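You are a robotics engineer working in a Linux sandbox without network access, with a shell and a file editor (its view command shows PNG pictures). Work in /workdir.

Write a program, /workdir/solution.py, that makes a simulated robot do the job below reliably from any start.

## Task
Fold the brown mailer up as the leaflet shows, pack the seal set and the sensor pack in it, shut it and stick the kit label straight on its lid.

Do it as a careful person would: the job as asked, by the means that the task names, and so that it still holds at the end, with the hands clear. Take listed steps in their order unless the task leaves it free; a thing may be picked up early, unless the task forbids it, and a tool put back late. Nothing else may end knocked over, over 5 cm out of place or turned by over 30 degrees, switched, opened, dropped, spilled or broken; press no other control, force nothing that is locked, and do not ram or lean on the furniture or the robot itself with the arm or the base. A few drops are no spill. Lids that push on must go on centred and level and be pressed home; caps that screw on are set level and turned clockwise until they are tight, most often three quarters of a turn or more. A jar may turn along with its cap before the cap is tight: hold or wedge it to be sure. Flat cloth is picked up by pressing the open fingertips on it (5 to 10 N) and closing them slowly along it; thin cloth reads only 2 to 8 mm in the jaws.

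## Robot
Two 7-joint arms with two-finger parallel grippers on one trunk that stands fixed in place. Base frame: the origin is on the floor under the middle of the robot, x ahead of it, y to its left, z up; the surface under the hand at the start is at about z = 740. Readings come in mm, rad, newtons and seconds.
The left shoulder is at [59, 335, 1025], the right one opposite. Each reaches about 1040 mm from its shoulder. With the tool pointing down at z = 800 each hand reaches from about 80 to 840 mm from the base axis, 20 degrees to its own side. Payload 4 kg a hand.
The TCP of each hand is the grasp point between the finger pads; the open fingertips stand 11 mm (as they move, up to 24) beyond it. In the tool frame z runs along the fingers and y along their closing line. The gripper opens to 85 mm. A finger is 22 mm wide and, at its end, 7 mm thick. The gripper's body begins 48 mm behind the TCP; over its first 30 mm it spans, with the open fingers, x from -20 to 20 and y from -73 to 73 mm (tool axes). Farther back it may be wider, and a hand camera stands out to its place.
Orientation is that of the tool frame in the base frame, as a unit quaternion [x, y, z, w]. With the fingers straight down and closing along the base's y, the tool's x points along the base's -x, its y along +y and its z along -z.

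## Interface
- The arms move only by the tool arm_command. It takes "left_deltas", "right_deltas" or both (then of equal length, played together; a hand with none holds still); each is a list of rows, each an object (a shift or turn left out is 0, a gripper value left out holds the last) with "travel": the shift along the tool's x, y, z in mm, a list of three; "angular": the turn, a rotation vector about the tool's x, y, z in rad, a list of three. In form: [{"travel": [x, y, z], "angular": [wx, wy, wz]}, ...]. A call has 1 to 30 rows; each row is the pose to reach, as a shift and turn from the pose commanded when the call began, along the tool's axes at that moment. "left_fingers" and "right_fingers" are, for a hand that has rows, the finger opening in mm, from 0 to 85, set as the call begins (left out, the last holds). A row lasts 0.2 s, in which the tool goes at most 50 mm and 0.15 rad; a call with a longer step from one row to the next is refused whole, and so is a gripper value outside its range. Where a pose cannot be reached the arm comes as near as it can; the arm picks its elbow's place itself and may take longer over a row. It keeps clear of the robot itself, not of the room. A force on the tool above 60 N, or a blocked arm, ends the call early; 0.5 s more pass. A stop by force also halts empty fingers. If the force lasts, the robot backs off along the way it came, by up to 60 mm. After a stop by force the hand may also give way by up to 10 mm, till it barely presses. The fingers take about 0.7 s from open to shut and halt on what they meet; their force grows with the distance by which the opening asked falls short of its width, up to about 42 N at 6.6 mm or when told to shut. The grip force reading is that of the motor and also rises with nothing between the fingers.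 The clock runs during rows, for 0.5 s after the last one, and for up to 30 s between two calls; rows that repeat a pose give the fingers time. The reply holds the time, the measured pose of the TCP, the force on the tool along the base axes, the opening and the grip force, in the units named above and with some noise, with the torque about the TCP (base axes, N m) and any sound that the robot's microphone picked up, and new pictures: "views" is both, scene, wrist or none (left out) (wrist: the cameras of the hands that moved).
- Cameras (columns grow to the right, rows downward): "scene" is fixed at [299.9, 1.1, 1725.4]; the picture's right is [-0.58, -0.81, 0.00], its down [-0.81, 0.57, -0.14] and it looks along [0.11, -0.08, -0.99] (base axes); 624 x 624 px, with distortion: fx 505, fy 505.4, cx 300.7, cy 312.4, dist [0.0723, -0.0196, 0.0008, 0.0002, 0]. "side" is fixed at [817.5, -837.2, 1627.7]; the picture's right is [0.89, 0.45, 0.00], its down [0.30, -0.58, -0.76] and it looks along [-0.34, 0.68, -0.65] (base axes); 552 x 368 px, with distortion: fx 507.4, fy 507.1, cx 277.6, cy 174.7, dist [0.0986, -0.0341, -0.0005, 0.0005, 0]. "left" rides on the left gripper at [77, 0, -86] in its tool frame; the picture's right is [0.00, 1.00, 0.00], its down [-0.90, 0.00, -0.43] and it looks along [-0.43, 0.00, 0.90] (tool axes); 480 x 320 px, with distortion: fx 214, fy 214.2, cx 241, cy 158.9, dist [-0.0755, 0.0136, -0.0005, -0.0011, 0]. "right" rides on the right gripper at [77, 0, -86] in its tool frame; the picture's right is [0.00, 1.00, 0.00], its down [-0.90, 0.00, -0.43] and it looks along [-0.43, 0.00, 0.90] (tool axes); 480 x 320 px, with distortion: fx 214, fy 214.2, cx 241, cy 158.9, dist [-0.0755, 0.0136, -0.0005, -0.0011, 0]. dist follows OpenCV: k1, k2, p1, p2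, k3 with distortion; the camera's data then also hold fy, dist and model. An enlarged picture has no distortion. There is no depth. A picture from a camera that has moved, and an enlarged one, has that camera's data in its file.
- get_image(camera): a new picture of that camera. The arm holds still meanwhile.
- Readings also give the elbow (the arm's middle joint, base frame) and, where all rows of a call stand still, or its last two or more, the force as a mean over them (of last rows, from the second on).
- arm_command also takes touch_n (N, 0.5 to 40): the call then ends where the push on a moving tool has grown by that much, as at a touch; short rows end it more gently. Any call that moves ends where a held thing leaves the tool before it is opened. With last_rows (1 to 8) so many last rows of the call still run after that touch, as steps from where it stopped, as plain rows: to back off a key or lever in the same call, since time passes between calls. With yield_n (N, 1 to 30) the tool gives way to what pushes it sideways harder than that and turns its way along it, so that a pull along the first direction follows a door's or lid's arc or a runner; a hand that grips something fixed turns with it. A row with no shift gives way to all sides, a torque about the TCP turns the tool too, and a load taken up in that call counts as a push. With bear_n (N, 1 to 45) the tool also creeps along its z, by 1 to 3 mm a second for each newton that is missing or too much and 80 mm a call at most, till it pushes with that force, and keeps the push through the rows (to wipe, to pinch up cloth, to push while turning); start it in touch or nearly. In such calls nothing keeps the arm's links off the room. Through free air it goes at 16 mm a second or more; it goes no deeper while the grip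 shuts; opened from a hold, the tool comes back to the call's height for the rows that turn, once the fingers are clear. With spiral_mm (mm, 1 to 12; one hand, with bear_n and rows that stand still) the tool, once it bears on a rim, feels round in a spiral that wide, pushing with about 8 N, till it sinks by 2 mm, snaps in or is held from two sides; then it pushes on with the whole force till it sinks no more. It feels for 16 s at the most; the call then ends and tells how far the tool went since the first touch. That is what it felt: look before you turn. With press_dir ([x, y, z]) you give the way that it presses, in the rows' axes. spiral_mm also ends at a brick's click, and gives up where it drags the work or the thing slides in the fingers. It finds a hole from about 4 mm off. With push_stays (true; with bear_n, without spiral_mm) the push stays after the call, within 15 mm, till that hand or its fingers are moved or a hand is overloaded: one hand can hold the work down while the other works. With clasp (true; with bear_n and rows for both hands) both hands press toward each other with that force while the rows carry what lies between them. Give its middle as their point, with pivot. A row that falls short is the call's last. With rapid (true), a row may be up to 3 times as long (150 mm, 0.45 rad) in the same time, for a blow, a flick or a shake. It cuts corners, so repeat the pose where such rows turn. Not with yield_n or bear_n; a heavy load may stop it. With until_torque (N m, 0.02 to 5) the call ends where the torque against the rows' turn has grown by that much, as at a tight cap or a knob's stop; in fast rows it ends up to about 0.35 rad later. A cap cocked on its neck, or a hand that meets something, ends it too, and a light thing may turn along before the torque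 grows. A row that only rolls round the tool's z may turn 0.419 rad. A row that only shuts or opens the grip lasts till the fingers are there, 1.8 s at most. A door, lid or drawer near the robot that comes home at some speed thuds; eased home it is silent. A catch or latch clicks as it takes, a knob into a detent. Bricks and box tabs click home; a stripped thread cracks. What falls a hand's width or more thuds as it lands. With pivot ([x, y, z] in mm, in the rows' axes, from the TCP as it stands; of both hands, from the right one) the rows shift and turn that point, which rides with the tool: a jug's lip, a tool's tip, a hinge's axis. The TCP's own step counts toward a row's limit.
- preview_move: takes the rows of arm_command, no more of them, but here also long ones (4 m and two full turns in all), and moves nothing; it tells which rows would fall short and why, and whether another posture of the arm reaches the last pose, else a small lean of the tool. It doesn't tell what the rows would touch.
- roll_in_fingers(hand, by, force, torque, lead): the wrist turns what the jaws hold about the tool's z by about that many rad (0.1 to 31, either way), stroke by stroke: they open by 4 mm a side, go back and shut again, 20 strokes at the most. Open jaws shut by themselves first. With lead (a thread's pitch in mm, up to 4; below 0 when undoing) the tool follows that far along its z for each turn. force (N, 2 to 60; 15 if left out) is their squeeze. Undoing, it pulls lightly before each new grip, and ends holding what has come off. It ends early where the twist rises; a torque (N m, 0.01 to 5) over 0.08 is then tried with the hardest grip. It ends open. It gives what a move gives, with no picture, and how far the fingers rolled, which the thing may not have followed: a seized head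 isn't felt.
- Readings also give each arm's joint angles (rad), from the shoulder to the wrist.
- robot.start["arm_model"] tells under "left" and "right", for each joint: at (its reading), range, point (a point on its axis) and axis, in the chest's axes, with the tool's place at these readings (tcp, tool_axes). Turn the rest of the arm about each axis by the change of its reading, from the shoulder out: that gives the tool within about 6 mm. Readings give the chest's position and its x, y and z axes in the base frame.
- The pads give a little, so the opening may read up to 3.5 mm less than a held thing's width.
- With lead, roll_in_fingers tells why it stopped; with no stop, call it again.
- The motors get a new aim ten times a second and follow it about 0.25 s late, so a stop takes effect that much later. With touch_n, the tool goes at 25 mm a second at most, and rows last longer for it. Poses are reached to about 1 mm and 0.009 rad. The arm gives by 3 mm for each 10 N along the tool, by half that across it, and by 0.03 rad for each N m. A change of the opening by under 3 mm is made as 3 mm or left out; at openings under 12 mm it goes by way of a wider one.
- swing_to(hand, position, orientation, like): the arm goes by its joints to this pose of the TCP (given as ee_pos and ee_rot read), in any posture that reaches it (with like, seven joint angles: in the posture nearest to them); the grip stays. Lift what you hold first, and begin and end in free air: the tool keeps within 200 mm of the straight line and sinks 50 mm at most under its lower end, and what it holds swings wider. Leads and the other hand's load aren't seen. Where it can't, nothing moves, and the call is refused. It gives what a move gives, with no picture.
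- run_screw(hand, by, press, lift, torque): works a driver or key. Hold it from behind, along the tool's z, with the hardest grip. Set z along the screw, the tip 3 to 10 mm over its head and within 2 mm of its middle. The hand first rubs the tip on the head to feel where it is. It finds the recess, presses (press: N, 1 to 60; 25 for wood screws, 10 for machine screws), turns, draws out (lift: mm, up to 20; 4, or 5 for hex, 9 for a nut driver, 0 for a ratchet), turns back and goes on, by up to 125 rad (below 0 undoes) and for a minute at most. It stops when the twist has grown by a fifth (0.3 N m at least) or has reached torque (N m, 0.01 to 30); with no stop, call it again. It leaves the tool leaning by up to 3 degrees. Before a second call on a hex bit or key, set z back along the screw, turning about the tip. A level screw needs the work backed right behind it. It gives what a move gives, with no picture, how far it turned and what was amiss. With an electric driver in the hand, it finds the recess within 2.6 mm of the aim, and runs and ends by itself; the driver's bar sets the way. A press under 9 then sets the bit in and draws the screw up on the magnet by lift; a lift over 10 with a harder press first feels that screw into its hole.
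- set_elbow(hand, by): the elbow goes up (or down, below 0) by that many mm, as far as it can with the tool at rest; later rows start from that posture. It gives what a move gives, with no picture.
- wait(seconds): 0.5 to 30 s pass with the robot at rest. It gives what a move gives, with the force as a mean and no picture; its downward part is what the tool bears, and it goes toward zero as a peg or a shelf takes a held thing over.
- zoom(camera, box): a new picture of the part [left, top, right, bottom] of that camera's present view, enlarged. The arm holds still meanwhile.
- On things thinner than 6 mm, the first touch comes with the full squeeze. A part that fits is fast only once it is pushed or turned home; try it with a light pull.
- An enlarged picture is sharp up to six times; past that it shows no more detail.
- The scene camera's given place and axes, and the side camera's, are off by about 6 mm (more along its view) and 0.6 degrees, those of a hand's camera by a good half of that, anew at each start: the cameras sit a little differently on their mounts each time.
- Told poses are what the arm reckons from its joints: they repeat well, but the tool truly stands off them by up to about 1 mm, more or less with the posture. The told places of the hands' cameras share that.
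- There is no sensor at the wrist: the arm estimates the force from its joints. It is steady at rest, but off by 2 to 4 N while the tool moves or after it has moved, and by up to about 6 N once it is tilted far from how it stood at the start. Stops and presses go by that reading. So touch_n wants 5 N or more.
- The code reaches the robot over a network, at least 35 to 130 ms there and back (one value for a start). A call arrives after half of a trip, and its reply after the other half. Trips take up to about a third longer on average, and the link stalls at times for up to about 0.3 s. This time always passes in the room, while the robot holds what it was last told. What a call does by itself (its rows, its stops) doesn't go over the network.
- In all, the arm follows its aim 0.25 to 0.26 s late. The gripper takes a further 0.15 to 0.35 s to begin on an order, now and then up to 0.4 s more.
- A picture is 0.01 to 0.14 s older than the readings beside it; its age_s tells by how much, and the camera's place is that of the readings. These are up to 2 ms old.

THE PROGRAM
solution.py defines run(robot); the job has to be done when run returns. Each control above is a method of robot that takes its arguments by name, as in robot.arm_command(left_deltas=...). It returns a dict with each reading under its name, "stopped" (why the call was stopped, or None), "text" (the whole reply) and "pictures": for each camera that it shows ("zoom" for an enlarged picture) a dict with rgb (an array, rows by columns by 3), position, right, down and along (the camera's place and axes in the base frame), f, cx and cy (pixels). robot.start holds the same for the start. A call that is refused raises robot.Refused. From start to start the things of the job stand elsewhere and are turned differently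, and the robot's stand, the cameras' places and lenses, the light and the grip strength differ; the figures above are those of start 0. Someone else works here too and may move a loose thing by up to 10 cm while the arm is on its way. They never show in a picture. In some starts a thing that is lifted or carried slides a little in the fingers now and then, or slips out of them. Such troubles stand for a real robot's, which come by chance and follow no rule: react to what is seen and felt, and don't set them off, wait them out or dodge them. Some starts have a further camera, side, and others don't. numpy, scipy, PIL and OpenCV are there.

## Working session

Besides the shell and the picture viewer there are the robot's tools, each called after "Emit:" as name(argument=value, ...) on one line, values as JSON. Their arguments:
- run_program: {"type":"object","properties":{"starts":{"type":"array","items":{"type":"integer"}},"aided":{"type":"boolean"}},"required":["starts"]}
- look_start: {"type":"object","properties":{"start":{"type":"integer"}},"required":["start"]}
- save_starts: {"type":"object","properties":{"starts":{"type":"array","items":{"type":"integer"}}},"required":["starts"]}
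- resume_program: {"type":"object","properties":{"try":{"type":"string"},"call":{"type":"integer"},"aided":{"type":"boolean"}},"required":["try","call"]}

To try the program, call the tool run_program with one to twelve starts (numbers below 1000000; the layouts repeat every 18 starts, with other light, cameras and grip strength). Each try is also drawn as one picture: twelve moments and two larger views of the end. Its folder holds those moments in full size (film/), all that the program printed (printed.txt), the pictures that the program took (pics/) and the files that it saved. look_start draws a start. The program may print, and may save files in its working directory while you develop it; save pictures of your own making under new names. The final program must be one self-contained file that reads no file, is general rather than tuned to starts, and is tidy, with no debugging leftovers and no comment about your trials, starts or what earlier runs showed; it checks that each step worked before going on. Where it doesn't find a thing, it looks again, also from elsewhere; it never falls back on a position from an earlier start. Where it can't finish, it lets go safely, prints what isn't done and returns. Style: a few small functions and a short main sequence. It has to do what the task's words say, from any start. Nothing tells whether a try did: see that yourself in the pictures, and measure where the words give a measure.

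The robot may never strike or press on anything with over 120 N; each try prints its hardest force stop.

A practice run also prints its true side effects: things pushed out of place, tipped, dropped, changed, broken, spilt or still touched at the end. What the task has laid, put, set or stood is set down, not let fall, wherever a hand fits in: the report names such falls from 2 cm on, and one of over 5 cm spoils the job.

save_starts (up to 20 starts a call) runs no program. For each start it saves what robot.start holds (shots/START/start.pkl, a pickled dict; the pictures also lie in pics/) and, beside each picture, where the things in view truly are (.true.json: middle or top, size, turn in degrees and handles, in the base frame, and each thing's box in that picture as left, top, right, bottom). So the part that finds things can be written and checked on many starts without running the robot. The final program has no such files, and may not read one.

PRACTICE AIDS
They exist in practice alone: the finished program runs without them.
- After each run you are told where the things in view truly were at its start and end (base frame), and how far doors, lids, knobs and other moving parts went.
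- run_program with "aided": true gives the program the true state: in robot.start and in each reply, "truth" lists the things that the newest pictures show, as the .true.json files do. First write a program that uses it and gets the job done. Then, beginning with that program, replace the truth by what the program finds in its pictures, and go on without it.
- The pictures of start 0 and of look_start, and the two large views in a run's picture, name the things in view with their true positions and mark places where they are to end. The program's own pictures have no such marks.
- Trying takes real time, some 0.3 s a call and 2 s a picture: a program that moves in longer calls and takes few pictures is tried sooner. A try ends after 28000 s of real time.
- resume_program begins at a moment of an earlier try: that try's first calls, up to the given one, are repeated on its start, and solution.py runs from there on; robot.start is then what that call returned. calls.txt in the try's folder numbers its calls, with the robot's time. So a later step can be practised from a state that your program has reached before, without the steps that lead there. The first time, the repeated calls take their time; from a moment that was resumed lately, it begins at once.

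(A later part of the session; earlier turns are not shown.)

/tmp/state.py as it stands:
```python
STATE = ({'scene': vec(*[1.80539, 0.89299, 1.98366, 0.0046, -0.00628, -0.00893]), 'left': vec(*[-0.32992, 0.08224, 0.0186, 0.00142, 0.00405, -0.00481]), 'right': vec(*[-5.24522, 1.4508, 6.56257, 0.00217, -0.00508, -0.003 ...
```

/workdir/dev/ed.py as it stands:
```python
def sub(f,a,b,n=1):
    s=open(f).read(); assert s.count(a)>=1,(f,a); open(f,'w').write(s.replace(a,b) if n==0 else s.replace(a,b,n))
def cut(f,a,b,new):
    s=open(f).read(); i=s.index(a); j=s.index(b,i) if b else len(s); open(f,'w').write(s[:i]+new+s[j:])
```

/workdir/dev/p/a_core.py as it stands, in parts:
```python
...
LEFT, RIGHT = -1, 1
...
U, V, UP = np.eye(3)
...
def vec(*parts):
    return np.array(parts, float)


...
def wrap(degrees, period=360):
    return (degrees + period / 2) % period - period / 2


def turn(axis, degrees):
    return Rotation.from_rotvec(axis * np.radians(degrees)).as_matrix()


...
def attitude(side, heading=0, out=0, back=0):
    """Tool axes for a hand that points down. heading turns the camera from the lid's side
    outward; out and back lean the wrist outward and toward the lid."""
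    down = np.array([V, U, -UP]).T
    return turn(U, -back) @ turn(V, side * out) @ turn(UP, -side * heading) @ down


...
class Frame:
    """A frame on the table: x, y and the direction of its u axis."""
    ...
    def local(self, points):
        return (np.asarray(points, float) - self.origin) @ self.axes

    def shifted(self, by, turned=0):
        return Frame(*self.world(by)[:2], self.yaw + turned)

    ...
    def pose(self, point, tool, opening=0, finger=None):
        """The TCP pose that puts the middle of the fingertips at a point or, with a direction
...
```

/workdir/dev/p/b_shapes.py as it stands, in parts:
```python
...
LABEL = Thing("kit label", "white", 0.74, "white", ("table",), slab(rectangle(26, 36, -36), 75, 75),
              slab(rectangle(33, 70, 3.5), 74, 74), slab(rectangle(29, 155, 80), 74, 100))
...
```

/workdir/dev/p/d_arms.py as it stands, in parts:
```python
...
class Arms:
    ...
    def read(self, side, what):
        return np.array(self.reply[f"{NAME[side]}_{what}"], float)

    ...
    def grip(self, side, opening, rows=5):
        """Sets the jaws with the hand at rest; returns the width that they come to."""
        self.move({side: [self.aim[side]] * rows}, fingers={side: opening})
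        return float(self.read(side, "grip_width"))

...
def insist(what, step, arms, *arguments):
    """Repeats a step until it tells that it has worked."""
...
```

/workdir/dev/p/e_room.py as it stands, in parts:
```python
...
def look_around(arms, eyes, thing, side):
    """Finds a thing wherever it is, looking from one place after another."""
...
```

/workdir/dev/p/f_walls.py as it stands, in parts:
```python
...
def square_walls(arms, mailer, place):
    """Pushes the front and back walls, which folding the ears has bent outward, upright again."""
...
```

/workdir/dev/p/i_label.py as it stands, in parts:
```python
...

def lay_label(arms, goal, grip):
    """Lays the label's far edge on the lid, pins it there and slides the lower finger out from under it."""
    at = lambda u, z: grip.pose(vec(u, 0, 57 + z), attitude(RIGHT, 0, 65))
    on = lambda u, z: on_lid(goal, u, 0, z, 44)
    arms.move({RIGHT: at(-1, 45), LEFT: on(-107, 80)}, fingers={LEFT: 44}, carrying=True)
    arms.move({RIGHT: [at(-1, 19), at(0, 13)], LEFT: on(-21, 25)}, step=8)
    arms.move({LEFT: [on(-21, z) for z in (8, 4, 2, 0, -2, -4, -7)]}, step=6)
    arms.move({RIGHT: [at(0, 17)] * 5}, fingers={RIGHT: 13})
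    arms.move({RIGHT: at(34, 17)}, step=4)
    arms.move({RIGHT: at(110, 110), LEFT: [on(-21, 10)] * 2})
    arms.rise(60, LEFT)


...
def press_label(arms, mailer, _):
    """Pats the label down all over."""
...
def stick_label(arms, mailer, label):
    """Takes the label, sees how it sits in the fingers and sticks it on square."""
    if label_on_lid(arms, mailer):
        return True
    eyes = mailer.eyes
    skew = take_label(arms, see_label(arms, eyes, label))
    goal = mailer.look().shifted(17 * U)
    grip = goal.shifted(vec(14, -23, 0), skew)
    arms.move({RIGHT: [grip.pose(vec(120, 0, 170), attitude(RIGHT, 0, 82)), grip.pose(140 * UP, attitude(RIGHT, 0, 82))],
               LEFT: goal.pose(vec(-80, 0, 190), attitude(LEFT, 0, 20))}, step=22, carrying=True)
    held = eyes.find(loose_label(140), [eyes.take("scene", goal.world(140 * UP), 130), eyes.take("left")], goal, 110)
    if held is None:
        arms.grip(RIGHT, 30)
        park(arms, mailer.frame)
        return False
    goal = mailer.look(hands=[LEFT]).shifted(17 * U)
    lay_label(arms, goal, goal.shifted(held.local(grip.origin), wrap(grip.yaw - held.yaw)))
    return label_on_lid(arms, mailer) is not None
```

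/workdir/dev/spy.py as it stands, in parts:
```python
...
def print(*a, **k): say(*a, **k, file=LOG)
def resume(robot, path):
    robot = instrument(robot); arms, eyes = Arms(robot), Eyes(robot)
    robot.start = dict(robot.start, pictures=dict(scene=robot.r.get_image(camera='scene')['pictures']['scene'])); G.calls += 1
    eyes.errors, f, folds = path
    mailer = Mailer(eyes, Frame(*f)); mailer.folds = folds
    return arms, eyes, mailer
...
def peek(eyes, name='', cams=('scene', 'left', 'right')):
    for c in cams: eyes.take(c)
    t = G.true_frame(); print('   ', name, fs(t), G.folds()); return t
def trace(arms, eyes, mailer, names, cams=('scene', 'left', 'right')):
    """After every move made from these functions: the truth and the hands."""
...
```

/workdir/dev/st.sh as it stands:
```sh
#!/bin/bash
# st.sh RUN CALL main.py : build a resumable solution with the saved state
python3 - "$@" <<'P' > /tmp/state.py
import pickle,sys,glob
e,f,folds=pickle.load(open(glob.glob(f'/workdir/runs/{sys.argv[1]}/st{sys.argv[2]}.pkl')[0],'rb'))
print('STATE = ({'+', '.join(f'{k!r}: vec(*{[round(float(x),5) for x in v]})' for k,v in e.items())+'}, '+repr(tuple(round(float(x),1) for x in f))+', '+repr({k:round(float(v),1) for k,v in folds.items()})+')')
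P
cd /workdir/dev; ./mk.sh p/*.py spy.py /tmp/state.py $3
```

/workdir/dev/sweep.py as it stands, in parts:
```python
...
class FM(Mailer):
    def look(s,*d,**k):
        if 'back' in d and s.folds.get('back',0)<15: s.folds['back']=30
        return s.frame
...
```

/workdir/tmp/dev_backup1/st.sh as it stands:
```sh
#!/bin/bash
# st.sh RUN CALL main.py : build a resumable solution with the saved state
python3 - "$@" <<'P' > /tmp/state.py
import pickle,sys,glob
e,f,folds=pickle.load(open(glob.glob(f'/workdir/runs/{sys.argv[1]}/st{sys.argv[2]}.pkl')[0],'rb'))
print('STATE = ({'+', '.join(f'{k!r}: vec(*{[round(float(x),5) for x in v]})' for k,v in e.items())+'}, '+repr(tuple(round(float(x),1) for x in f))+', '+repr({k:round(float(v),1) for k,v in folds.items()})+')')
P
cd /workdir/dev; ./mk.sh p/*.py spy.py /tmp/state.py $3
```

View /workdir/tmp/o.png

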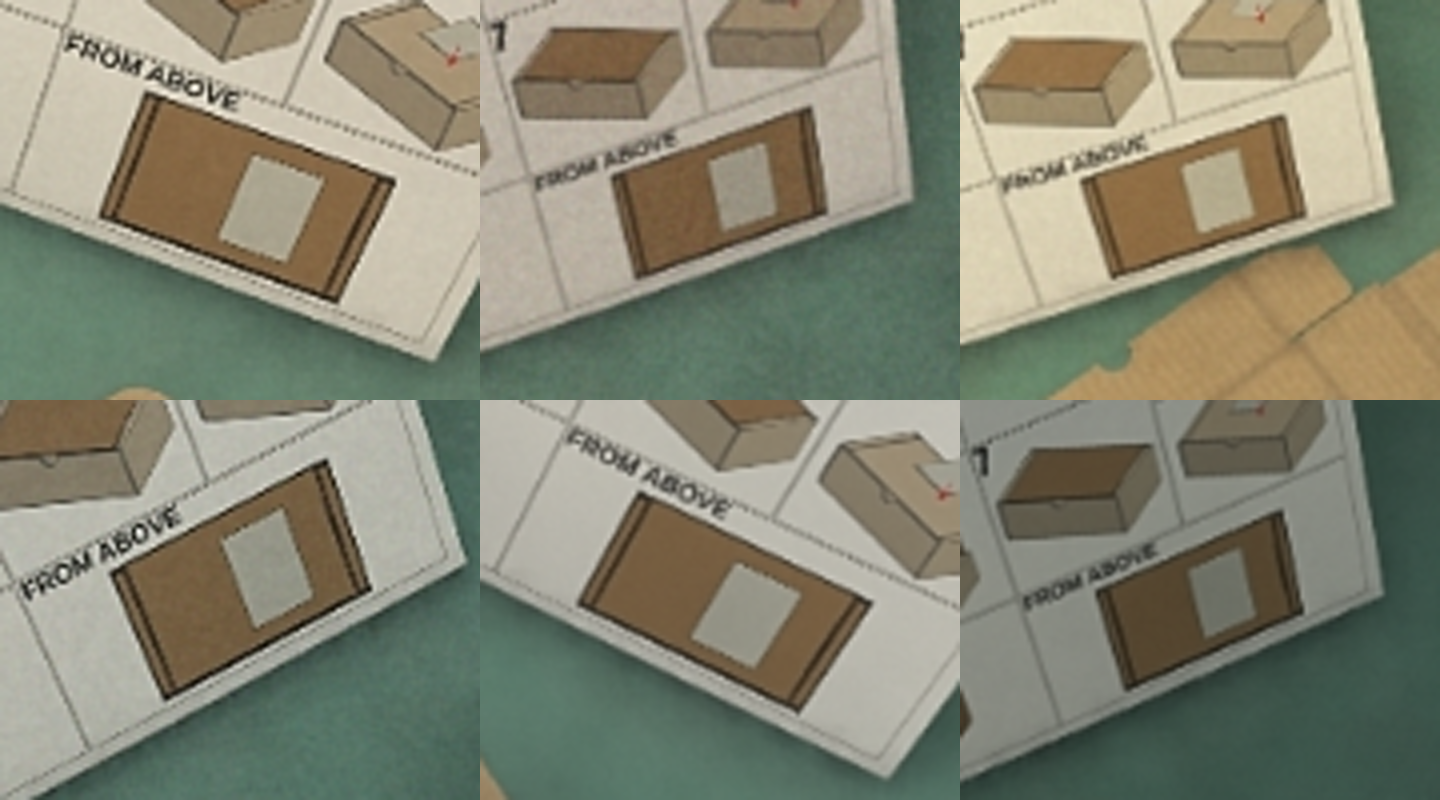

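```bash
cd /workdir/dev; python3 - <<'P'
from ed import *
f='p/i_label.py'
sub(f,'''def lay_label(arms, goal, grip):
    """Lays the label's far edge on the lid, pins it there and slides the lower finger out from under it."""
    at = lambda u, z: grip.pose(vec(u, 0, 57 + z), attitude(RIGHT, 0, 65))
''','''def lay_label(arms, goal, pinched, skew):
    """Lays the label's far edge on the lid, pins it there and slides the lower finger out from under it."""
    tool = turn(V, -25) @ turn(UP, skew) @ attitude(RIGHT, 0, 90)
    at = lambda u, z: goal.pose(pinched + vec(u, 0, 57 + z), tool)
''')
sub(f,'''    goal = mailer.look(hands=[LEFT]).shifted(17 * U)
    lay_label(arms, goal, goal.shifted(held.local(grip.origin), wrap(grip.yaw - held.yaw)))
''','''    lay_label(arms, mailer.look(hands=[LEFT]).shifted(17 * U), held.local(grip.origin), wrap(grip.yaw - held.yaw))
''')
P
cat > t2.py <<'P'
def run(robot):
    arms, eyes, mailer = resume(robot, STATE)
    label = look_around(arms, eyes, LABEL, RIGHT)
    insist('label', stick_label, arms, mailer, label)
    print(press_label(arms, mailer, label))
    peek(eyes)
    say(open('log.txt').read())
P
./st.sh 066_start24 445 t2.py; sed -n 440,450p ../runs/066_start24/calls.txt
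```

```text
440 850.4 s arm_command
441 855.8 s swing_to
442 857.6 s swing_to
443 857.7 s zoom
444 857.8 s get_image
445 857.8 s get_image
446 859.4 s arm_command
447 860.3 s swing_to
448 861.1 s swing_to
449 861.2 s zoom
450 861.2 s get_image
```

Emit:
resume_program(try="066_start24", call=445, aided=true)

```text
start 24: the program ran to its end; ended at 979 s after 69 calls; force stops 0; side effects: none; picture: runs/067_start24/film.png
truly, at the start (base frame, mm): brown mailer middle [549.0, 11.0, 741.0], turned 105.0 degrees; seal set middle [328.0, 288.0, 748.0], turned -137.0 degrees; brown mailer inside top [545.0, 10.0, 743.0], turned 105.0 degrees; sensor pack middle [527.0, 354.0, 748.0], turned 108.0 degrees; kit label middle [507.0, -370.0, 815.0], turned -59.0 degrees; brown mailer left lid wing middle [420.0, -123.0, 741.0], turned to 0.0 degrees (shut 90.0, open 0.0); brown mailer right inner wall middle [504.0, 186.0, 741.0], turned to -0.0 degrees (shut 90.0, open 0.0); brown mailer left back ear middle [500.0, -112.0, 741.0], turned to 0.0 degrees (shut 90.0, open 0.0); brown mailer right wall top middle [512.0, 156.0, 741.0], turned to -0.0 degrees (shut 90.0, open 0.0); brown mailer lid middle [396.0, -28.0, 741.0], turned to -0.0 degrees (shut 90.0, open 0.0); brown mailer right front ear middle [598.0, 135.0, 741.0], turned to -0.0 degrees (shut 90.0, open 0.0); brown mailer back wall middle [472.0, -9.0, 741.0], turned to -0.0 degrees (shut 90.0, open 0.0); brown mailer left outer wall middle [578.0, -102.0, 741.0], turned to -0.0 degrees (shut 90.0, open 0.0); brown mailer tuck flap middle [323.0, -47.0, 741.0], turned to -0.0 degrees (shut 90.0, open 0.0); brown mailer left wall top middle [586.0, -133.0, 741.0], turned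 to -0.0 degrees (shut 90.0, open 0.0); brown mailer left inner wall middle [594.0, -163.0, 741.0], turned to -0.0 degrees (shut 90.0, open 0.0)
truly, at the end (base frame, mm): brown mailer middle [415.0, 90.0, 741.0], turned -87.0 degrees; seal set middle [413.0, 127.0, 751.0], turned -178.0 degrees; brown mailer inside top [419.0, 90.0, 743.0], turned -87.0 degrees; sensor pack middle [418.0, 57.0, 751.0], turned 3.0 degrees; kit label middle [417.0, 70.0, 798.0], turned -86.0 degrees; brown mailer left wall top middle [410.0, 175.0, 799.0], turned to 78.6 degrees (shut 90.0, open 0.0); brown mailer right wall top middle [420.0, 5.0, 799.0], turned to 77.7 degrees (shut 90.0, open 0.0); brown mailer left outer wall middle [410.0, 178.0, 770.0], turned to 89.6 degrees (shut 90.0, open 0.0); brown mailer right outer wall middle [421.0, 2.0, 770.0], turned to 89.6 degrees (shut 90.0, open 0.0); brown mailer left inner wall middle [411.0, 171.0, 772.0], turned to 100.5 degrees (shut 90.0, open 0.0); brown mailer right inner wall middle [420.0, 9.0, 772.0], turned to 101.4 degrees (shut 90.0, open 0.0); brown mailer left front ear middle [381.0, 173.0, 769.0], turned to 89.5 degrees (shut 90.0, open 0.0); brown mailer right front ear middle [391.0, 3.0, 769.0], turned to 89.5 degrees (shut 90.0, open 0.0); brown mailer left back ear middle [439.0, 177.0, 768.0], turned to 89.5 degrees (shut 90.0, open 0.0); brown mailer right back ear middle [449.0, 7.0, 768.0], turned to 89.5 degrees (shut 90.0, open 0.0); brown mailer left lid wing middle [412.0, 162.0, 776.0], turned to 103.1 degrees (shut 90.0, open 0.0)
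truly, parts that move: brown mailer left lid wing turns from 90 (shut) to 0 (open) degrees: 0 at the start, 0 to 172 on the way, 103.1 at the end; brown mailer right inner wall turns from 90 (shut) to 0 (open) degrees: -0 at the start, -0 to 131.2 on the way, 101.4 at the end; brown mailer left back ear turns from 90 (shut) to 0 (open) degrees: 0 at the start, -42.4 to 171.9 on the way, 89.5 at the end; brown mailer right wall top turns from 90 (shut) to 0 (open) degrees: -0 at the start, -0.8 to 81.4 on the way, 77.7 at the end; brown mailer lid turns from 90 (shut) to 0 (open) degrees: -0 at the start, -3.8 to 91.5 on the way, 91.5 at the end; brown mailer right front ear turns from 90 (shut) to 0 (open) degrees: -0 at the start, -59.5 to 170.6 on the way, 89.5 at the end; brown mailer back wall turns from 90 (shut) to 0 (open) degrees: -0 at the start, -1.4 to 154.8 on the way, 91.1 at the end; brown mailer left outer wall turns from 90 (shut) to 0 (open) degrees: -0 at the start, -3.8 to 90.6 on the way, 89.6 at the end
 #4 look_around:553 kit  (507,-367,-59) err[0.4 3.2 0.5]
 #12 label_on_lid:1128 kit  None err
 #14 see_label:1086 kit  (506,-370,-59) err[-0.9 -0.4  0.3]
 #24 stick_label:1154 kit  (418,73,-87) err[-1.1 -0.1 -0.8]
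 #42 label_on_lid:1128 kit  (417,70,-86) err[ 0.  -0.   0.3]
 #50 label_on_lid:1128 kit  (417,70,-86) err[ 0.  -0.   0.4]
 #66 label_on_lid:1128 kit  (417,70,-86) err[ 0.2 -0.2  0.4]
True
     (415,90,-87) lfe=90 rfe=90 lbe=90 rbe=90 lO=90 lT=79 lI=100 rO=90 rT=78 rI=101 lW=103
```

```bash
cd /workdir/dev; sed -n 1,60p ../runs/066_start35/log.txt | cut -c1-230; sed -n '/^19[0-9] /p;/^20[0-9] /p;/^21[0-3] /p' ../runs/066_start35/joints.txt | cut -c1-220
```

```text
 #20 make_room:667 kit  (387,-220,-71) err[-2.7  0.1  1. ]
room (360,435,-90) room (352,100,-90) room (320,122,-90) room (405,210,-90) room (455,55,-90) room (428,165,-90) room (540,508,-90) room (760,418,-90)  #72 t136 fold_front:738 (357,99,271) err[ 0.1 -0.9  0.1] front~81 | lfe=-35 rf
 #93 t177 lift_back:748 (317,124,271) err[-0.2 -0.3 -0.2] back~2 | F=81 lid=5 rfe=-35
 #102 t195 lift_back:748 (315,124,271) err[-0.3 -0.8  0.1] back~30 | F=81 B=23 lid=10 rfe=-35
 #116 t233 fold_back:773 (312,124,272) err[ 0.3 -0.7 -0. ] back~85 | rfe=-35 lbe=-32 rbe=-32
 #171 t340 fold_ears:798 (404,212,270) err[ 0.5 -1.6 -0.2] right front ear~60 right back ear~87 | lfe=-27 rfe=75 lbe=-27 rbe=85
 #192 t381 fold_ears:798 (405,212,270) err[ 0.2 -1.2 -0.2] left front ear~76 left back ear~85 | lfe=77 rfe=75 lbe=84 rbe=85
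 #213 t415 square_walls:814 (405,212,270) err[ 0.2 -0.6 -0.3] front~81 back~70 | lfe=77 rfe=75 lbe=84 rbe=85 lW=-45
   RETRY #213 set the walls upright
 #234 t452 square_walls:814 (406,212,270) err[ 0.4 -1.2 -0.4] front~82 back~71 | lfe=77 rfe=75 lbe=84 rbe=85 lW=-60
   RETRY #234 set the walls upright
 #255 t488 square_walls:814 (406,211,269) err[ 0.5 -1.1 -0.5] front~82 back~71 | lfe=77 rfe=75 lbe=84 rbe=85 lW=-63
   RETRY #255 set the walls upright
 #276 t522 square_walls:814 (407,212,269) err[ 0.5 -1.4  0.3] front~82 back~75 | lfe=77 rfe=75 lbe=84 rbe=85 lW=-65
 #300 t568 curl_side:879 (404,211,-90) err[ 0. -1. -0.] right outer~44 | F=90 B=74 lid=-21 lfe=77 rfe=87 lbe=84 rbe=85 rO=43
   !#334 press_tab:895 heard: click | stopped in row 3 (right hand): left
 #375 t696 curl_side:879 (456,56,-90) err[-0.2 -1.1  0.4] left outer~41 | F=90 B=89 lid=-21 lfe=86 rfe=89 lbe=84 rbe=89 rO=90 rT=92 rI=88
   !#399 press_tab:895 heard: click
 #416 look_around:553 seal (530,496,-180) err[-10.7 -10.9 -89.7]
   RETRY #419 pack the seal set
 #445 look_around:553 sens (756,415,-89) err[-5.1 -3.4  0.8]
 #495 t919 fold_lid:1042 (482,54,-74) err[-0.4 -1.6 -0. ] left wing~1 right wing~-0 tuck~0 | F=90 B=89 lid=-24 rfe=89 rbe=89 rO=90 rT=91 rI=88
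   RETRY #495 fold the lid's flaps
 #527 t980 fold_lid:1042 (483,53,-74) err[-0.4 -1.5 -0.4] left wing~-0 right wing~-2 tuck~-1 | F=90 B=89 lid=-24 rfe=89 rbe=89 rO=90 rT=91 rI=88
   RETRY #527 fold the lid's flaps
 #556 t1043 fold_lid:1042 (483,54,-73) err[-0.7 -1.6 -0.2] left wing~111 right wing~-2 tuck~0 | F=90 B=89 lid=-24 rfe=89 rbe=89 rO=90 rT=91 rI=88
   RETRY #556 fold the lid's flaps
 #585 t1106 fold_lid:1042 (483,54,-73) err[-0.3 -1.4 -0.3] left wing~115 right wing~-0 tuck~2 | F=90 B=89 lid=-24 rfe=89 rbe=89 rO=90 rT=91 rI=88
   RETRY #585 fold the lid's flaps
 #614 t1169 fold_lid:1042 (483,54,-74) err[-0.3 -1.5 -0.4] left wing~111 right wing~-1 tuck~3 | F=90 B=89 lid=-24 rfe=89 rbe=89 rO=90 rT=91 rI=88
   RETRY #614 fold the lid's flaps
Not done: could not fold the lid's flaps; the steps after it are left undone too.
194 hold_down:692 l [407. 480. 963.] -0.75 0.40 -0.15 1.71 -0.24 1.25 0.71 F[1. 0. 1.] w0 | r [405.  39. 787.] 0.72 0.70 0.05 1.85 -0.57 0.48 -1.76 F[-0. -0. -1.] w74 |
196 hold_down:694 l [407. 480. 963.] -0.75 0.40 -0.15 1.71 -0.24 1.25 0.71 F[1. 0. 1.] w0 | r [404.  39. 760.] 0.70 0.76 0.01 1.86 -0.60 0.41 -1.72 F[-1. -0. -1.] w74 |
197 hold_down:695 l [406. 480. 963.] -0.75 0.40 -0.15 1.71 -0.24 1.25 0.71 F[1. 0. 1.] w0 | r [405.  40. 756.] 0.69 0.77 0.01 1.85 -0.60 0.41 -1.71 F[-6. -6. 30.] w83 |
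199 square_walls:810 l [514. 295. 801.] -0.47 0.94 -0.26 1.57 -0.47 1.08 0.54 F[1. 1. 2.] w0 | r [405.  40. 756.] 0.69 0.77 0.01 1.85 -0.60 0.41 -1.71 F[-6. -6. 30.] w83 |
200 square_walls:811 l [480. 296. 801.] -0.52 0.89 -0.27 1.70 -0.48 1.01 0.59 F[1. 3. 2.] w0 | r [405.  40. 756.] 0.69 0.77 0.01 1.85 -0.60 0.41 -1.71 F[-5. -6. 30.] w84 |
201 square_walls:812 l [515. 397. 869.] -0.61 0.88 -0.22 1.38 -0.40 1.37 0.55 F[0. 0. 2.] w0 | r [405.  40. 756.] 0.69 0.77 0.01 1.85 -0.60 0.41 -1.71 F[-5. -6. 29.] w83 |
203 square_walls:810 l [309. 295. 800.] -0.74 0.75 -0.30 2.23 -0.51 0.74 0.88 F[-1. -1.  2.] w0 | r [405.  40. 756.] 0.69 0.77 0.01 1.85 -0.60 0.41 -1.71 F[-5. -6. 29.] w83 |
204 square_walls:811 l [345. 296. 801.] -0.68 0.77 -0.30 2.13 -0.51 0.79 0.82 F[0. 1. 2.] w0 | r [405.  40. 756.] 0.69 0.77 0.01 1.85 -0.60 0.41 -1.71 F[-5. -6. 29.] w83 |
205 square_walls:812 l [310. 399. 868.] -0.89 0.61 -0.20 2.01 -0.34 1.14 0.87 F[1. 0. 1.] w0 | r [405.  40. 756.] 0.69 0.77 0.01 1.85 -0.60 0.41 -1.71 F[-5. -6. 29.] w83 |
206 withdraw:703 l [311. 398. 930.] -0.89 0.48 -0.21 1.95 -0.34 1.32 0.81 F[-0.  0.  2.] w0 | r [404.  39. 801.] 0.74 0.67 0.08 1.85 -0.56 0.51 -1.77 F[-1. -1. -1.] w74 |
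207 withdraw:703 l [309. 398. 978.] -0.90 0.39 -0.21 1.90 -0.35 1.46 0.77 F[-0.  0.  1.] w0 | r [405.  40. 865.] 0.80 0.56 0.16 1.79 -0.49 0.68 -1.87 F[-1. -1. -1.] w74 |
208 relax:479 l [407. 480. 964.] -0.84 0.66 -0.18 1.47 -0.33 1.60 0.69 F[-0. -2.  2.] w0 | r [403. -56. 963.] 0.68 0.30 0.23 1.83 -0.40 0.93 -1.80 F[-0. -1. -2.] w74 |
209 relax:482 l [407. 480. 964.] -0.76 0.40 -0.18 1.71 -0.23 1.25 0.70 F[0. 0. 1.] w0 | r [403. -56. 963.] 0.68 0.30 0.23 1.83 -0.40 0.93 -1.80 F[-0.  0. -2.] w74 |
210 relax:482 l [407. 480. 963.] -0.76 0.40 -0.18 1.71 -0.23 1.25 0.70 F[ 0. -0.  1.] w0 | r [404. -56. 962.] 0.26 0.30 -0.25 1.86 -0.32 0.84 -0.30 F[-0. -0. -1.] w74 |
```

```bash
cd /workdir/dev; grep -h 'square_walls' ../runs/06[3-6]*/log.txt | cut -c1-200; cat dry.py | head -70; cat > t2.py <<'P'
def run(robot):
    arms, eyes, mailer = resume(robot, STATE)
    trace(arms, eyes, mailer, ('square_walls',), ['scene', 'side', 'right'] if 'side' in G.r.start['pictures'] else ['scene','right','left'])
    print(square_walls(arms, mailer, Frame(405,210)))
    say(open('log.txt').read())
P
./st.sh 066_start35 192 t2.py
```

```text
 #195 t370 square_walls:814 (407,101,270) err[ 0.3 -1.1 -0.1] front~80 back~81 | lfe=75 rfe=76 lbe=84 rbe=84
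 #261 t522 square_walls:814 (408,101,270) err[ 1.1 -0.7  0.1] front~81 back~83 | lfe=77 rfe=75 lbe=87 rbe=86
 #196 t390 square_walls:814 (407,100,270) err[2.  0.3 0.2] front~81 back~84 | lfe=78 rfe=75 lbe=87 rbe=87
 #186 t355 square_walls:814 (404,147,270) err[ 1.7 -0.6 -0.3] front~81 back~82 | lfe=76 rfe=75 lbe=87 rbe=85
 #188 t372 square_walls:814 (402,101,272) err[ 0.7 -0.1  0. ] front~82 back~82 | lfe=79 rfe=78 lbe=87 rbe=87
 #252 t489 square_walls:814 (406,100,271) err[ 0.1 -0.1 -0.3] front~82 back~82 | lfe=76 rfe=88 lbe=87 rbe=90
 #171 t343 square_walls:814 (397,98,271) err[ 0.2  0.  -0.1] front~81 back~83 | lfe=77 rfe=75 lbe=86 rbe=88
 #213 t415 square_walls:814 (405,212,270) err[ 0.2 -0.6 -0.3] front~81 back~70 | lfe=77 rfe=75 lbe=84 rbe=85 lW=-45
 #234 t452 square_walls:814 (406,212,270) err[ 0.4 -1.2 -0.4] front~82 back~71 | lfe=77 rfe=75 lbe=84 rbe=85 lW=-60
 #255 t488 square_walls:814 (406,211,269) err[ 0.5 -1.1 -0.5] front~82 back~71 | lfe=77 rfe=75 lbe=84 rbe=85 lW=-63
 #276 t522 square_walls:814 (407,212,269) err[ 0.5 -1.4  0.3] front~82 back~75 | lfe=77 rfe=75 lbe=84 rbe=85 lW=-65
"""Dry run: integrates the rows, prints the gaps between hands and card."""
import sys; sys.path.insert(0, '/workdir/dev')
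import geom as G
import numpy as np
from scipy.spatial.transform import Rotation as Ro
N = {'left': -1, 'right': 1}
class Dry:
    Refused = Exception; hands = True
    def __init__(s, box, poses, ang, limit=8, skip=()):
        s.box, s.ang, s.limit, s.skip = box, dict(ang), limit, set(skip)
        s.P = {n: poses[k] for n, k in N.items()}; s.w = {'left': 0., 'right': 0.}; s.n = 0; s.start = s.reply(); s.calls = 0; s.T = {}
    def reply(s):
        r = {'stopped': None, 'text': '', 't': 0, 'pictures': {}}
        for n in N:
            r[n + '_ee_pos'] = s.P[n][0].tolist(); r[n + '_ee_rot'] = Ro.from_matrix(s.P[n][1]).as_quat().tolist()
            r[n + '_grip_width'] = s.w[n]; r[n + '_force'] = [0, 0, 0]; r[n + '_joint angles'] = [0] * 7; r[n + '_grip_force'] = 0
        return r
    def hand(s, n):
        p, R = s.P[n]; return G.placed((s.box.local(p), s.box.axes.T @ R), s.w[n])
    def arm_command(s, **a):
        s.n += 1; P0 = dict(s.P); best = {}; reach = []
        pans = {k: G.panel_points(k, p) for k, p in G.panels(s.ang).items() if k not in s.skip}
        for n in N:
            if n + '_fingers' in a: s.w[n] = a[n + '_fingers']
        count = max(len(a.get(n + '_deltas', [])) for n in N); last = {}
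        for i in range(count):
            moved = False
            for n in N:
                if n + '_deltas' in a:
                    d = a[n + '_deltas'][i]; p, R = P0[n]
                    assert np.linalg.norm(p + R @ d['travel'] - s.P[n][0]) < 50.01
                    new = (p + R @ d['travel'], R @ Ro.from_rotvec(d['angular']).as_matrix()); old = s.P[n]
                    if i and np.allclose(new[0], old[0]) and np.allclose(new[1], old[1]): continue
                    moved = True
                    for k in ((0.5, 1) if np.linalg.norm(new[0] - old[0]) > 16 else (1,)):
                        s.P[n] = (old[0] + k * (new[0] - old[0]), new[1]); H = s.hand(n)
                        for name, Q in pans.items():
                            c = Q.mean(0); r = np.linalg.norm(Q - c, axis=1).max()
                            for b in H:
                                if np.linalg.norm(b[1] - c) - r - np.linalg.norm(b[3]) < s.limit:
                                    g = float(G.sdf(b, Q).min()) - 1.4
                                    if g < best.get((n, name), (s.limit,))[0]: best[n, name] = (g, b[0], i)
                        z = min((float(b[1][2] - np.abs(b[2][2]) @ b[3]), b[0]) for b in H if b[0] not in ('pad', 'finger'))
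                        if z[0] < best.get((n, 'table'), (s.limit,))[0]: best[n, 'table'] = (*z, i)
                    w = np.linalg.norm(new[0] - 309.5 * new[1][:, 2] - [59, -335 * N[n], 1025]); 
                    if not 265 < w < 715: reach.append(f'{n[0]}{w:.0f}')
            if moved and s.hands and np.linalg.norm(s.P['left'][0] - s.P['right'][0]) < 330 and (i % 3 == 0 or i == count - 1):
                g = G.hands_gap(s.hand('left'), s.hand('right'))
                if g[0] < best.get(('h', 'ands'), (25,))[0]: best['h', 'ands'] = (g[0], g[1] + '/' + g[2], i)
        ends = ' '.join(f"{n[0].upper()}{np.round(s.box.local(s.P[n][0] + s.P[n][1][:, 2] * G.finger_reach(s.w[n]))).astype(int).tolist()}w{s.w[n]:.0f}" for n in N if n + '_deltas' in a)
        if best or reach: print(f'#{s.n} {ends} ({count}):', ' '.join(f'{k[0][0]}.{k[1]}={v[0]:.0f}({v[1]}@{v[2]})' for k, v in best.items()), 'REACH ' + reach[0] + '..' + reach[-1] if reach else '')
        return s.reply()
    def state(s, *a, **k): pass
    def set(s, **k): s.ang.update(k)
    def snap(s, *a, **k): return []
def load(*files):
    env = {}
    exec('\n'.join(open('/workdir/dev/' + f).read() for f in files), env); return env
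```

Emit:
resume_program(try="066_start35", call=192, aided=true)

```text
start 35: the program ran to its end; ended at 418 s after 40 calls; force stops 0; side effects: none; picture: runs/068_start35/film.png
truly, at the start (base frame, mm): brown mailer middle [333.0, 135.0, 741.0], turned -114.0 degrees; seal set middle [328.0, 446.0, 748.0], turned 61.0 degrees; brown mailer inside top [337.0, 134.0, 743.0], turned -114.0 degrees; sensor pack middle [561.0, 332.0, 748.0], turned -119.0 degrees; kit label middle [390.0, -220.0, 815.0], turned -72.0 degrees; brown mailer right lid wing middle [440.0, -18.0, 741.0], turned to 0.0 degrees (shut 90.0, open 0.0); label dispenser middle [471.0, -194.0, 797.0], turned -72.0 degrees; brown mailer right back ear middle [362.0, 6.0, 741.0], turned to 0.0 degrees (shut 90.0, open 0.0); brown mailer lid middle [478.0, 72.0, 741.0], turned to -0.0 degrees (shut 90.0, open 0.0); brown mailer tuck flap middle [547.0, 42.0, 741.0], turned to -0.0 degrees (shut 90.0, open 0.0); brown mailer back wall middle [407.0, 103.0, 741.0], turned to -0.0 degrees (shut 90.0, open 0.0); brown mailer right outer wall middle [286.0, 28.0, 741.0], turned to -0.0 degrees (shut 90.0, open 0.0); brown mailer right wall top middle [274.0, -1.0, 741.0], turned to -0.0 degrees (shut 90.0, open 0.0); brown mailer right inner wall middle [261.0, -29.0, 741.0], turned to -0.0 degrees (shut 90.0, open 0.0); brown mailer left lid wing middle [518.0, 161.0, 741.0], turned to 0.0 degrees (shut 90.0, open 0.0); leaflet middle [737.0, 74.0, 873.0], turned -83.0 degrees
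truly, at the end (base frame, mm): brown mailer middle [406.0, 212.0, 742.0], turned -90.0 degrees; seal set middle [541.0, 507.0, 748.0], turned 0.0 degrees; brown mailer inside top [410.0, 212.0, 743.0], turned -90.0 degrees; sensor pack middle [761.0, 418.0, 748.0], turned -180.0 degrees; kit label middle [390.0, -220.0, 815.0], turned -72.0 degrees; label dispenser middle [471.0, -194.0, 797.0], turned -72.0 degrees; brown mailer left inner wall middle [407.0, 392.0, 743.0], turned to 0.7 degrees (shut 90.0, open 0.0); brown mailer right inner wall middle [406.0, 32.0, 742.0], turned to 0.8 degrees (shut 90.0, open 0.0); brown mailer right lid wing middle [510.0, 114.0, 833.0], turned to 0.1 degrees (shut 90.0, open 0.0); brown mailer right wall top middle [406.0, 63.0, 742.0], turned to -0.8 degrees (shut 90.0, open 0.0); brown mailer left wall top middle [407.0, 361.0, 742.0], turned to 0.6 degrees (shut 90.0, open 0.0); brown mailer left lid wing middle [522.0, 303.0, 823.0], turned to -45.9 degrees (shut 90.0, open 0.0); brown mailer right front ear middle [372.0, 121.0, 771.0], turned to 74.7 degrees (shut 90.0, open 0.0); brown mailer left front ear middle [373.0, 302.0, 771.0], turned to 76.6 degrees (shut 90.0, open 0.0); brown mailer right back ear middle [446.0, 125.0, 775.0], turned to 84.9 degrees (shut 90.0, open 0.0); brown mailer left back ear middle [446.0, 299.0, 775.0], turned to 84.1 degrees (shut 90.0, open 0.0)
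truly, parts that move: brown mailer right lid wing turns from 90 (shut) to 0 (open) degrees: 0 at the start, -0.2 to 0.1 on the way, 0.1 at the end; brown mailer right back ear turns from 90 (shut) to 0 (open) degrees: 0 at the start, -50.6 to 167.9 on the way, 84.9 at the end; brown mailer lid turns from 90 (shut) to 0 (open) degrees: -0 at the start, -25.1 to 42.2 on the way, -21.6 at the end; brown mailer tuck flap turns from 90 (shut) to 0 (open) degrees: -0 at the start, -0 to 4.6 on the way, 1 at the end; brown mailer back wall turns from 90 (shut) to 0 (open) degrees: -0 at the start, -1.3 to 157.4 on the way, 70.1 at the end; brown mailer right outer wall turns from 90 (shut) to 0 (open) degrees: -0 at the start, -1.2 to 3.4 on the way, 0 at the end; brown mailer right wall top turns from 90 (shut) to 0 (open) degrees: -0 at the start, -0.9 to 1.1 on the way, -0.8 at the end; brown mailer right inner wall turns from 90 (shut) to 0 (open) degrees: -0 at the start, -0 to 1.3 on the way, 0.8 at the end
  squar:810 (406,212,-90) [-69.1 105.2  41.5] F[-1.  2.  2.] w0 B=92 lid=-25 rfe=75 lbe=84 rbe=85 lW=-89
  squar:811 (406,212,-90) [-68.8  70.   42.1] F[-2.  2.  2.] w0 B=93 lid=-22 rfe=75 lbe=84 rbe=85 rO=3 lW=-85
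  squar:812 (406,212,-90) [-169.3  105.1  109.1] F[ 0. -0.  2.] w0 rfe=75 lbe=84 rbe=85 lW=-46
  squar:810 (406,212,-90) [ -68.7 -101.    41.9] F[-0.  0.  1.] w0 F=64 lfe=77 rfe=75 lbe=84 rbe=85
  squar:811 (406,212,-90) [-67.5 -66.6  41.3] F[0. 0. 2.] w0 F=91 lfe=77 rfe=75 lbe=84 rbe=85
  squar:812 (406,212,-90) [-170.3 -101.6  110.2] F[-0.  0.  2.] w0 F=82 lfe=77 rfe=75 rbe=85
 #40 t418 square_walls:814 (405,211,270) err[ 0.6 -0.8 -0.3] front~81 back~70 | lfe=77 rfe=75 lbe=84 rbe=85 lW=-46
False
```

```bash
cd /workdir/dev; cat geom.py; cat sweep.py | head -60
```

```text
"""Offline clearance model."""
import numpy as np, sys
sys.path.insert(0, '/workdir/dev')
from core import *
def hand_boxes(w):
    tip = finger_reach(w); h = w / 2; B = []
    def box(name, lo, hi): B.append((name, (np.array(lo, float) + hi) / 2, np.eye(3), (np.array(hi, float) - lo) / 2))
    def link(name, a, b, hx, t):
        a, b = np.array(a, float), np.array(b, float); d = unit(b - a)
        B.append((name, vec(0, *(a + b) / 2), np.array([[1,0,0],[0,d[1],d[0]],[0,-d[0],d[1]]]), vec(hx, t, np.linalg.norm(b - a) / 2 + t * 0.7)))
    q = 0.8 * (1 - w / 85)
    for s in (-1, 1):
        o = lambda a, b: sorted((s * a, s * b))
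        y = o(h, h + 7); box('pad', (-11, y[0], tip - 37.5), (11, y[1], tip))
        y = o(h + 7, h + 13); box('finger', (-7.5, y[0], tip - 42), (7.5, y[1], tip - 6.5))
        j = (s * (h + 7.5), tip - 44.5); k = (s * (h + 25.5), tip - 51)
        e = (s * (30.6 + 31.5 * np.cos(q) + 4.1 * np.sin(q)), -83.5 + 31.5 * np.sin(q) - 4.1 * np.cos(q))
        link('follower', j, k, 13.5, 6); link('inner', j, (s * 13.2, -77.5), 19.5, 6); link('coupler', k, e, 13.5, 6); link('driver', e, (s * 30.6, -83.5), 8, 7)
    box('palm', (-18, -20, -75), (18, 20, -49)); box('palm2', (-20, -42, -105), (20, 42, -70))
    for a in (0, 45):
        B.append(('base', vec(0, 0, -190), turn(UP, a), vec(33, 33, 86)))
    box('wrist', (-46, -46, -355), (46, 46, -265))
    box('backbox', (-57, -14, -120), (-31, 14, -82)); box('vision', (30, -46, -168), (80, 46, -143))
    B.append(('camera', vec(79, 0, -101), turn((0,1,0), -25), vec(13, 13, 13))); B.append(('bracket', vec(50, 0, -117), turn((0,1,0), -25), vec(20, 5, 4)))
    return B
def placed(pose, w):
    p, R = pose
    return [(n, p + R @ c, R @ A, h) for n, c, A, h in hand_boxes(w)]
def box_points(b, d=5):
    n, c, A, h = b; g = [np.linspace(-x, x, max(2, int(2 * x / d) + 1)) for x in h]
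    P = np.stack(np.meshgrid(*g, indexing='ij'), -1).reshape(-1, 3); P = P[(np.abs(np.abs(P) - h) < 1e-6).any(1)]
    return c + P @ A.T
def sdf(b, P):
    n, c, A, h = b; q = np.abs((P - c) @ A) - h
def hands_gap(a, b):
    best = (1e9, '', '')
    for x in a:
        near = [y for y in b if np.linalg.norm(x[1] - y[1]) - np.linalg.norm(x[3]) - np.linalg.norm(y[3]) < best[0]]
        if near:
            P = box_points(x, 7)
            for y in near: best = min(best, (round(float(sdf(y, P).min()), 1), x[0], y[0]))
    return best
import cv2
def panels(a):
    """name -> (origin, e1, e2 (outward), polygon) in the box frame for hinge angles a."""
    g = lambda k: a.get(k, 0); out = {}
    def child(name, par, at, out2, ang, poly):
        o, e1, e2 = par; n = np.cross(e1, e2); n = n * par_sign[id(par)]
        d = out2[0] * e1 + out2[1] * e2; t = abs(out2[1]) * e1 + abs(out2[0]) * e2
        f = (o + at[0] * e1 + at[1] * e2, t, d * cos(ang) + n * sin(ang)); nn = n * cos(ang) - d * sin(ang)
        par_sign[id(f)] = np.sign(np.cross(f[1], f[2]) @ nn); out[name] = (*f, np.array(poly, float)); keep.append(f); return f
    base = (vec(0,0,1.4), vec(1,0,0), vec(0,1,0)); par_sign = {id(base): 1}; keep = [base]
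    out['base'] = (*base, np.array([(-88,-51.5),(88,-51.5),(88,51.5),(-88,51.5)]))
    rect = lambda w, l: [(-w,0),(w,0),(w,l),(-w,l)]
    F = child('F', base, (0,-51.5), (0,-1), g('F'), rect(85, 56)); Bk = child('B', base, (0,51.5), (0,1), g('B'), rect(85, 57))
    L = child('lid', Bk, (0,57), (0,1), g('lid'), rect(77, 99.7)); child('tuck', L, (0,99.7), (0,1), g('tuck'), [(-72,0),(72,0),(72,30),(65,44),(50,50),(-50,50),(-65,44),(-72,30)])
    ear = [(2,0),(2,42.5),(6,46.5),(38,46.5),(53,21),(54.5,0)]
    for s, k in ((-1,'l'), (1,'r')):
        child(k+'fe', F, (85*s,0), (s,0), g(k+'fe'), ear); child(k+'be', Bk, (85*s,0), (s,0), g(k+'be'), ear)
        child(k+'W', L, (77*s,0), (s,0), g(k+'W'), [(0.5,0),(5.5,16),(12,25),(19.5,32),(36.5,44),(44,47.5),(74.5,47.5),(92,0)])
        O = child(k+'O', base, (88*s,0), (s,0), g(k+'O'), rect(52.5, 57)); T = child(k+'T', O, (0,57), (0,1), g(k+'T'), rect(48, 7))
        child(k+'I', T, (0,7), (0,1), g(k+'I'), [(-48,0),(48,0),(45.5,54.5),(-45.5,54.5)])
    return out
_grid = {}
def panel_points(name, pan):
    o, e1, e2, poly = pan
    if name not in _grid:
        c = poly.astype('f4'); G = [(x, y) for x in np.arange(-90, 95, 4.) for y in np.arange(-52, 101, 4.) if cv2.pointPolygonTest(c, (x, y), False) > 0]
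        for p, q in zip(poly, np.roll(poly, -1, 0)): G += list(np.linspace(p, q, int(np.linalg.norm(q - p) / 2) + 2))
        _grid[name] = np.array(G)
    G = _grid[name]; return o + G[:, :1] * e1 + G[:, 1:] * e2
def card_gaps(hand, ang, limit=6):
    res = []
    for name, pan in panels(ang).items():
        P = panel_points(name, pan); d = min((round(float(sdf(b, P).min()) - 1.4, 1), b[0]) for b in hand)
        if d[0] < limit: res.append(f'{name}:{d[1]}{d[0]}')
    z = min((round(float(box_points(b, 100)[:, 2].min()), 1), b[0]) for b in hand)
    if z[0] < limit: res.append(f'table:{z[1]}{z[0]}')
    return ' '.join(res)
class Local(Frame):
    def __init__(s): Frame.__init__(s, 0, 0, 0); s.origin = vec(0, 0, 0)
LB = Local()
def hand(point, tool, w=0, finger=None): return placed(LB.pose(np.array(point, float), tool, w, finger), w)
def arc(h, d, r, a): return np.array(h, float) + r * (np.array(d) * cos(a) + UP * sin(a))
def sweep(H, base, key, angles, names):
    best = (99,)
    for a in angles:
        for name, pan in panels({**base, key: a}).items():
            if name in names:
                P = panel_points(name, pan); best = min(best, min((round(float(sdf(b, P).min()) - 1.4, 1), b[0], name, a) for b in H))
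    return best
def wrist_reach(side, box, point, tool, w=0, finger=None):
    p, R = box.pose(np.array(point, float), tool, w, finger); return round(float(np.linalg.norm(p - 309.5 * R[:, 2] - vec(59, -335 * side, 1025))))
"""Dry run of the stages: what the hands sweep, in the mailer's frame."""
import sys; sys.path.insert(0,'/workdir/dev')
import geom as GE
exec(open('/workdir/dev/off.py').read())
class Fake:
    Refused = ZeroDivisionError
    def __init__(s, box):
        s.box=box; s.P={n: box.pose(vec(k*260,0,200), attitude(k,0,20)) for k,n in NAME.items()}; s.w={n:0. for n in NAME.values()}; s.start=s.reply(); s.rec=[]
    def reply(s):
        r={'stopped':None,'text':'click','t':0,'pictures':{}}
        for n in s.P:
            r[n+'_ee_pos']=s.P[n][0].tolist(); r[n+'_ee_rot']=Rotation.from_matrix(s.P[n][1]).as_quat().tolist()
            r[n+'_grip_width']=max(s.w[n],2.8); r[n+'_force']=[0,0,0]; r[n+'_grip_force']=30
        return r
    def note(s,n): p,R=s.P[n]; s.rec.append((n,s.box.local(p),s.box.axes.T@R,s.w[n],who()))
    def arm_command(s,**a):
        P0=dict(s.P)
        for n in s.P:
            s.w[n]=a.get(n+'_fingers',s.w[n])
            for d in a.get(n+'_deltas',[]):
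                p,R=P0[n]; s.P[n]=(p+R@d['travel'],R@Rotation.from_rotvec(d['angular']).as_matrix()); s.note(n)
        return s.reply()
    def swing_to(s,hand,position,orientation,like=None):
        s.P[hand]=(vec(*position),Rotation.from_quat(orientation).as_matrix()); s.note(hand); return s.reply()
def who():
    f=sys._getframe(3)
    while f.f_code.co_name in ('relax','move','grip','bear','rise','swing','<lambda>','follow','<genexpr>'): f=f.f_back
    return f'{f.f_code.co_name}:{f.f_lineno}'
class FM(Mailer):
    def look(s,*d,**k):
        if 'back' in d and s.folds.get('back',0)<15: s.folds['back']=30
        return s.frame
def stage(fn,*args,folds={}):
    box=Frame(420,0); r=Fake(box); arms=Arms(r); m=FM(None,box); m.folds=dict(folds); fn(arms,m,*args); return r.rec
def cloud(rec,top=135):
    P=[];W=[];last=None
    for n,p,R,w,name in rec:
        if last is not None and np.allclose(last[0],p,atol=3) and np.allclose(last[1],R,atol=.02): continue
        last=(p,R)
        Q=np.vstack([GE.box_points(b,12) for b in GE.placed((p,R),w)]); Q=Q[Q[:,2]<top]; P.append(Q); W+=[name]*len(Q)
    return np.vstack(P),np.array(W)
def wrists(rec): return {k:np.array([p-310*R[:,2] for m,p,R,w,who in rec if m==n and not who.startswith('park')]) for k,n in NAME.items()}
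ears={f'{a} {b} ear':-30 for a in ('left','right') for b in ('front','back')}
drag=lambda *a:None; B0=Frame(420,0)
class FE:
    def take(s,*a): return None
    def find(s,thing,pics,near,r): return B0.shifted(vec(-300,100,0)) if near is MIDDLE else near
def label_stage(arms,m):
    global take_label, see_label
    see_label=lambda *a:0
    take_label=lambda *a:-10; m.eyes=FE(); arms.move({RIGHT:B0.pose(vec(250,0,200),attitude(RIGHT,0,82))}); arms.robot.rec.clear()
    stick_label(arms,m,0)
def pack_stage(arms,m,*a):
    global look_around,pick
    m.eyes=FE(); look_around=lambda *a:B0.shifted(vec(-300,100,0)); pick=lambda arms,e,p,place,*a:place
    pack_in(arms,m,B0,SEAL_SET,-31); pack_in(arms,m,B0,SENSOR_PACK,34)
STAGES={'front':lambda:stage(fold_front,B0),'back':lambda:stage(fold_back,B0),'earsR':lambda:stage(fold_ears,B0,RIGHT,folds=ears),'earsL':lambda:stage(fold_ears,B0,LEFT,folds=ears),
 'square':lambda:stage(square_walls,B0,folds=dict(front=80,back=80)),'rollR':lambda:stage(roll_side,B0,RIGHT),'rollL':lambda:stage(roll_side,B0,LEFT),'pack':lambda:stage(pack_stage),'flaps':lambda:stage(fold_lid,B0),'shut':lambda:stage(shut_lid,B0),'label':lambda:stage(label_stage)}
if __name__=='__main__':
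    ims=[]; out={}
```

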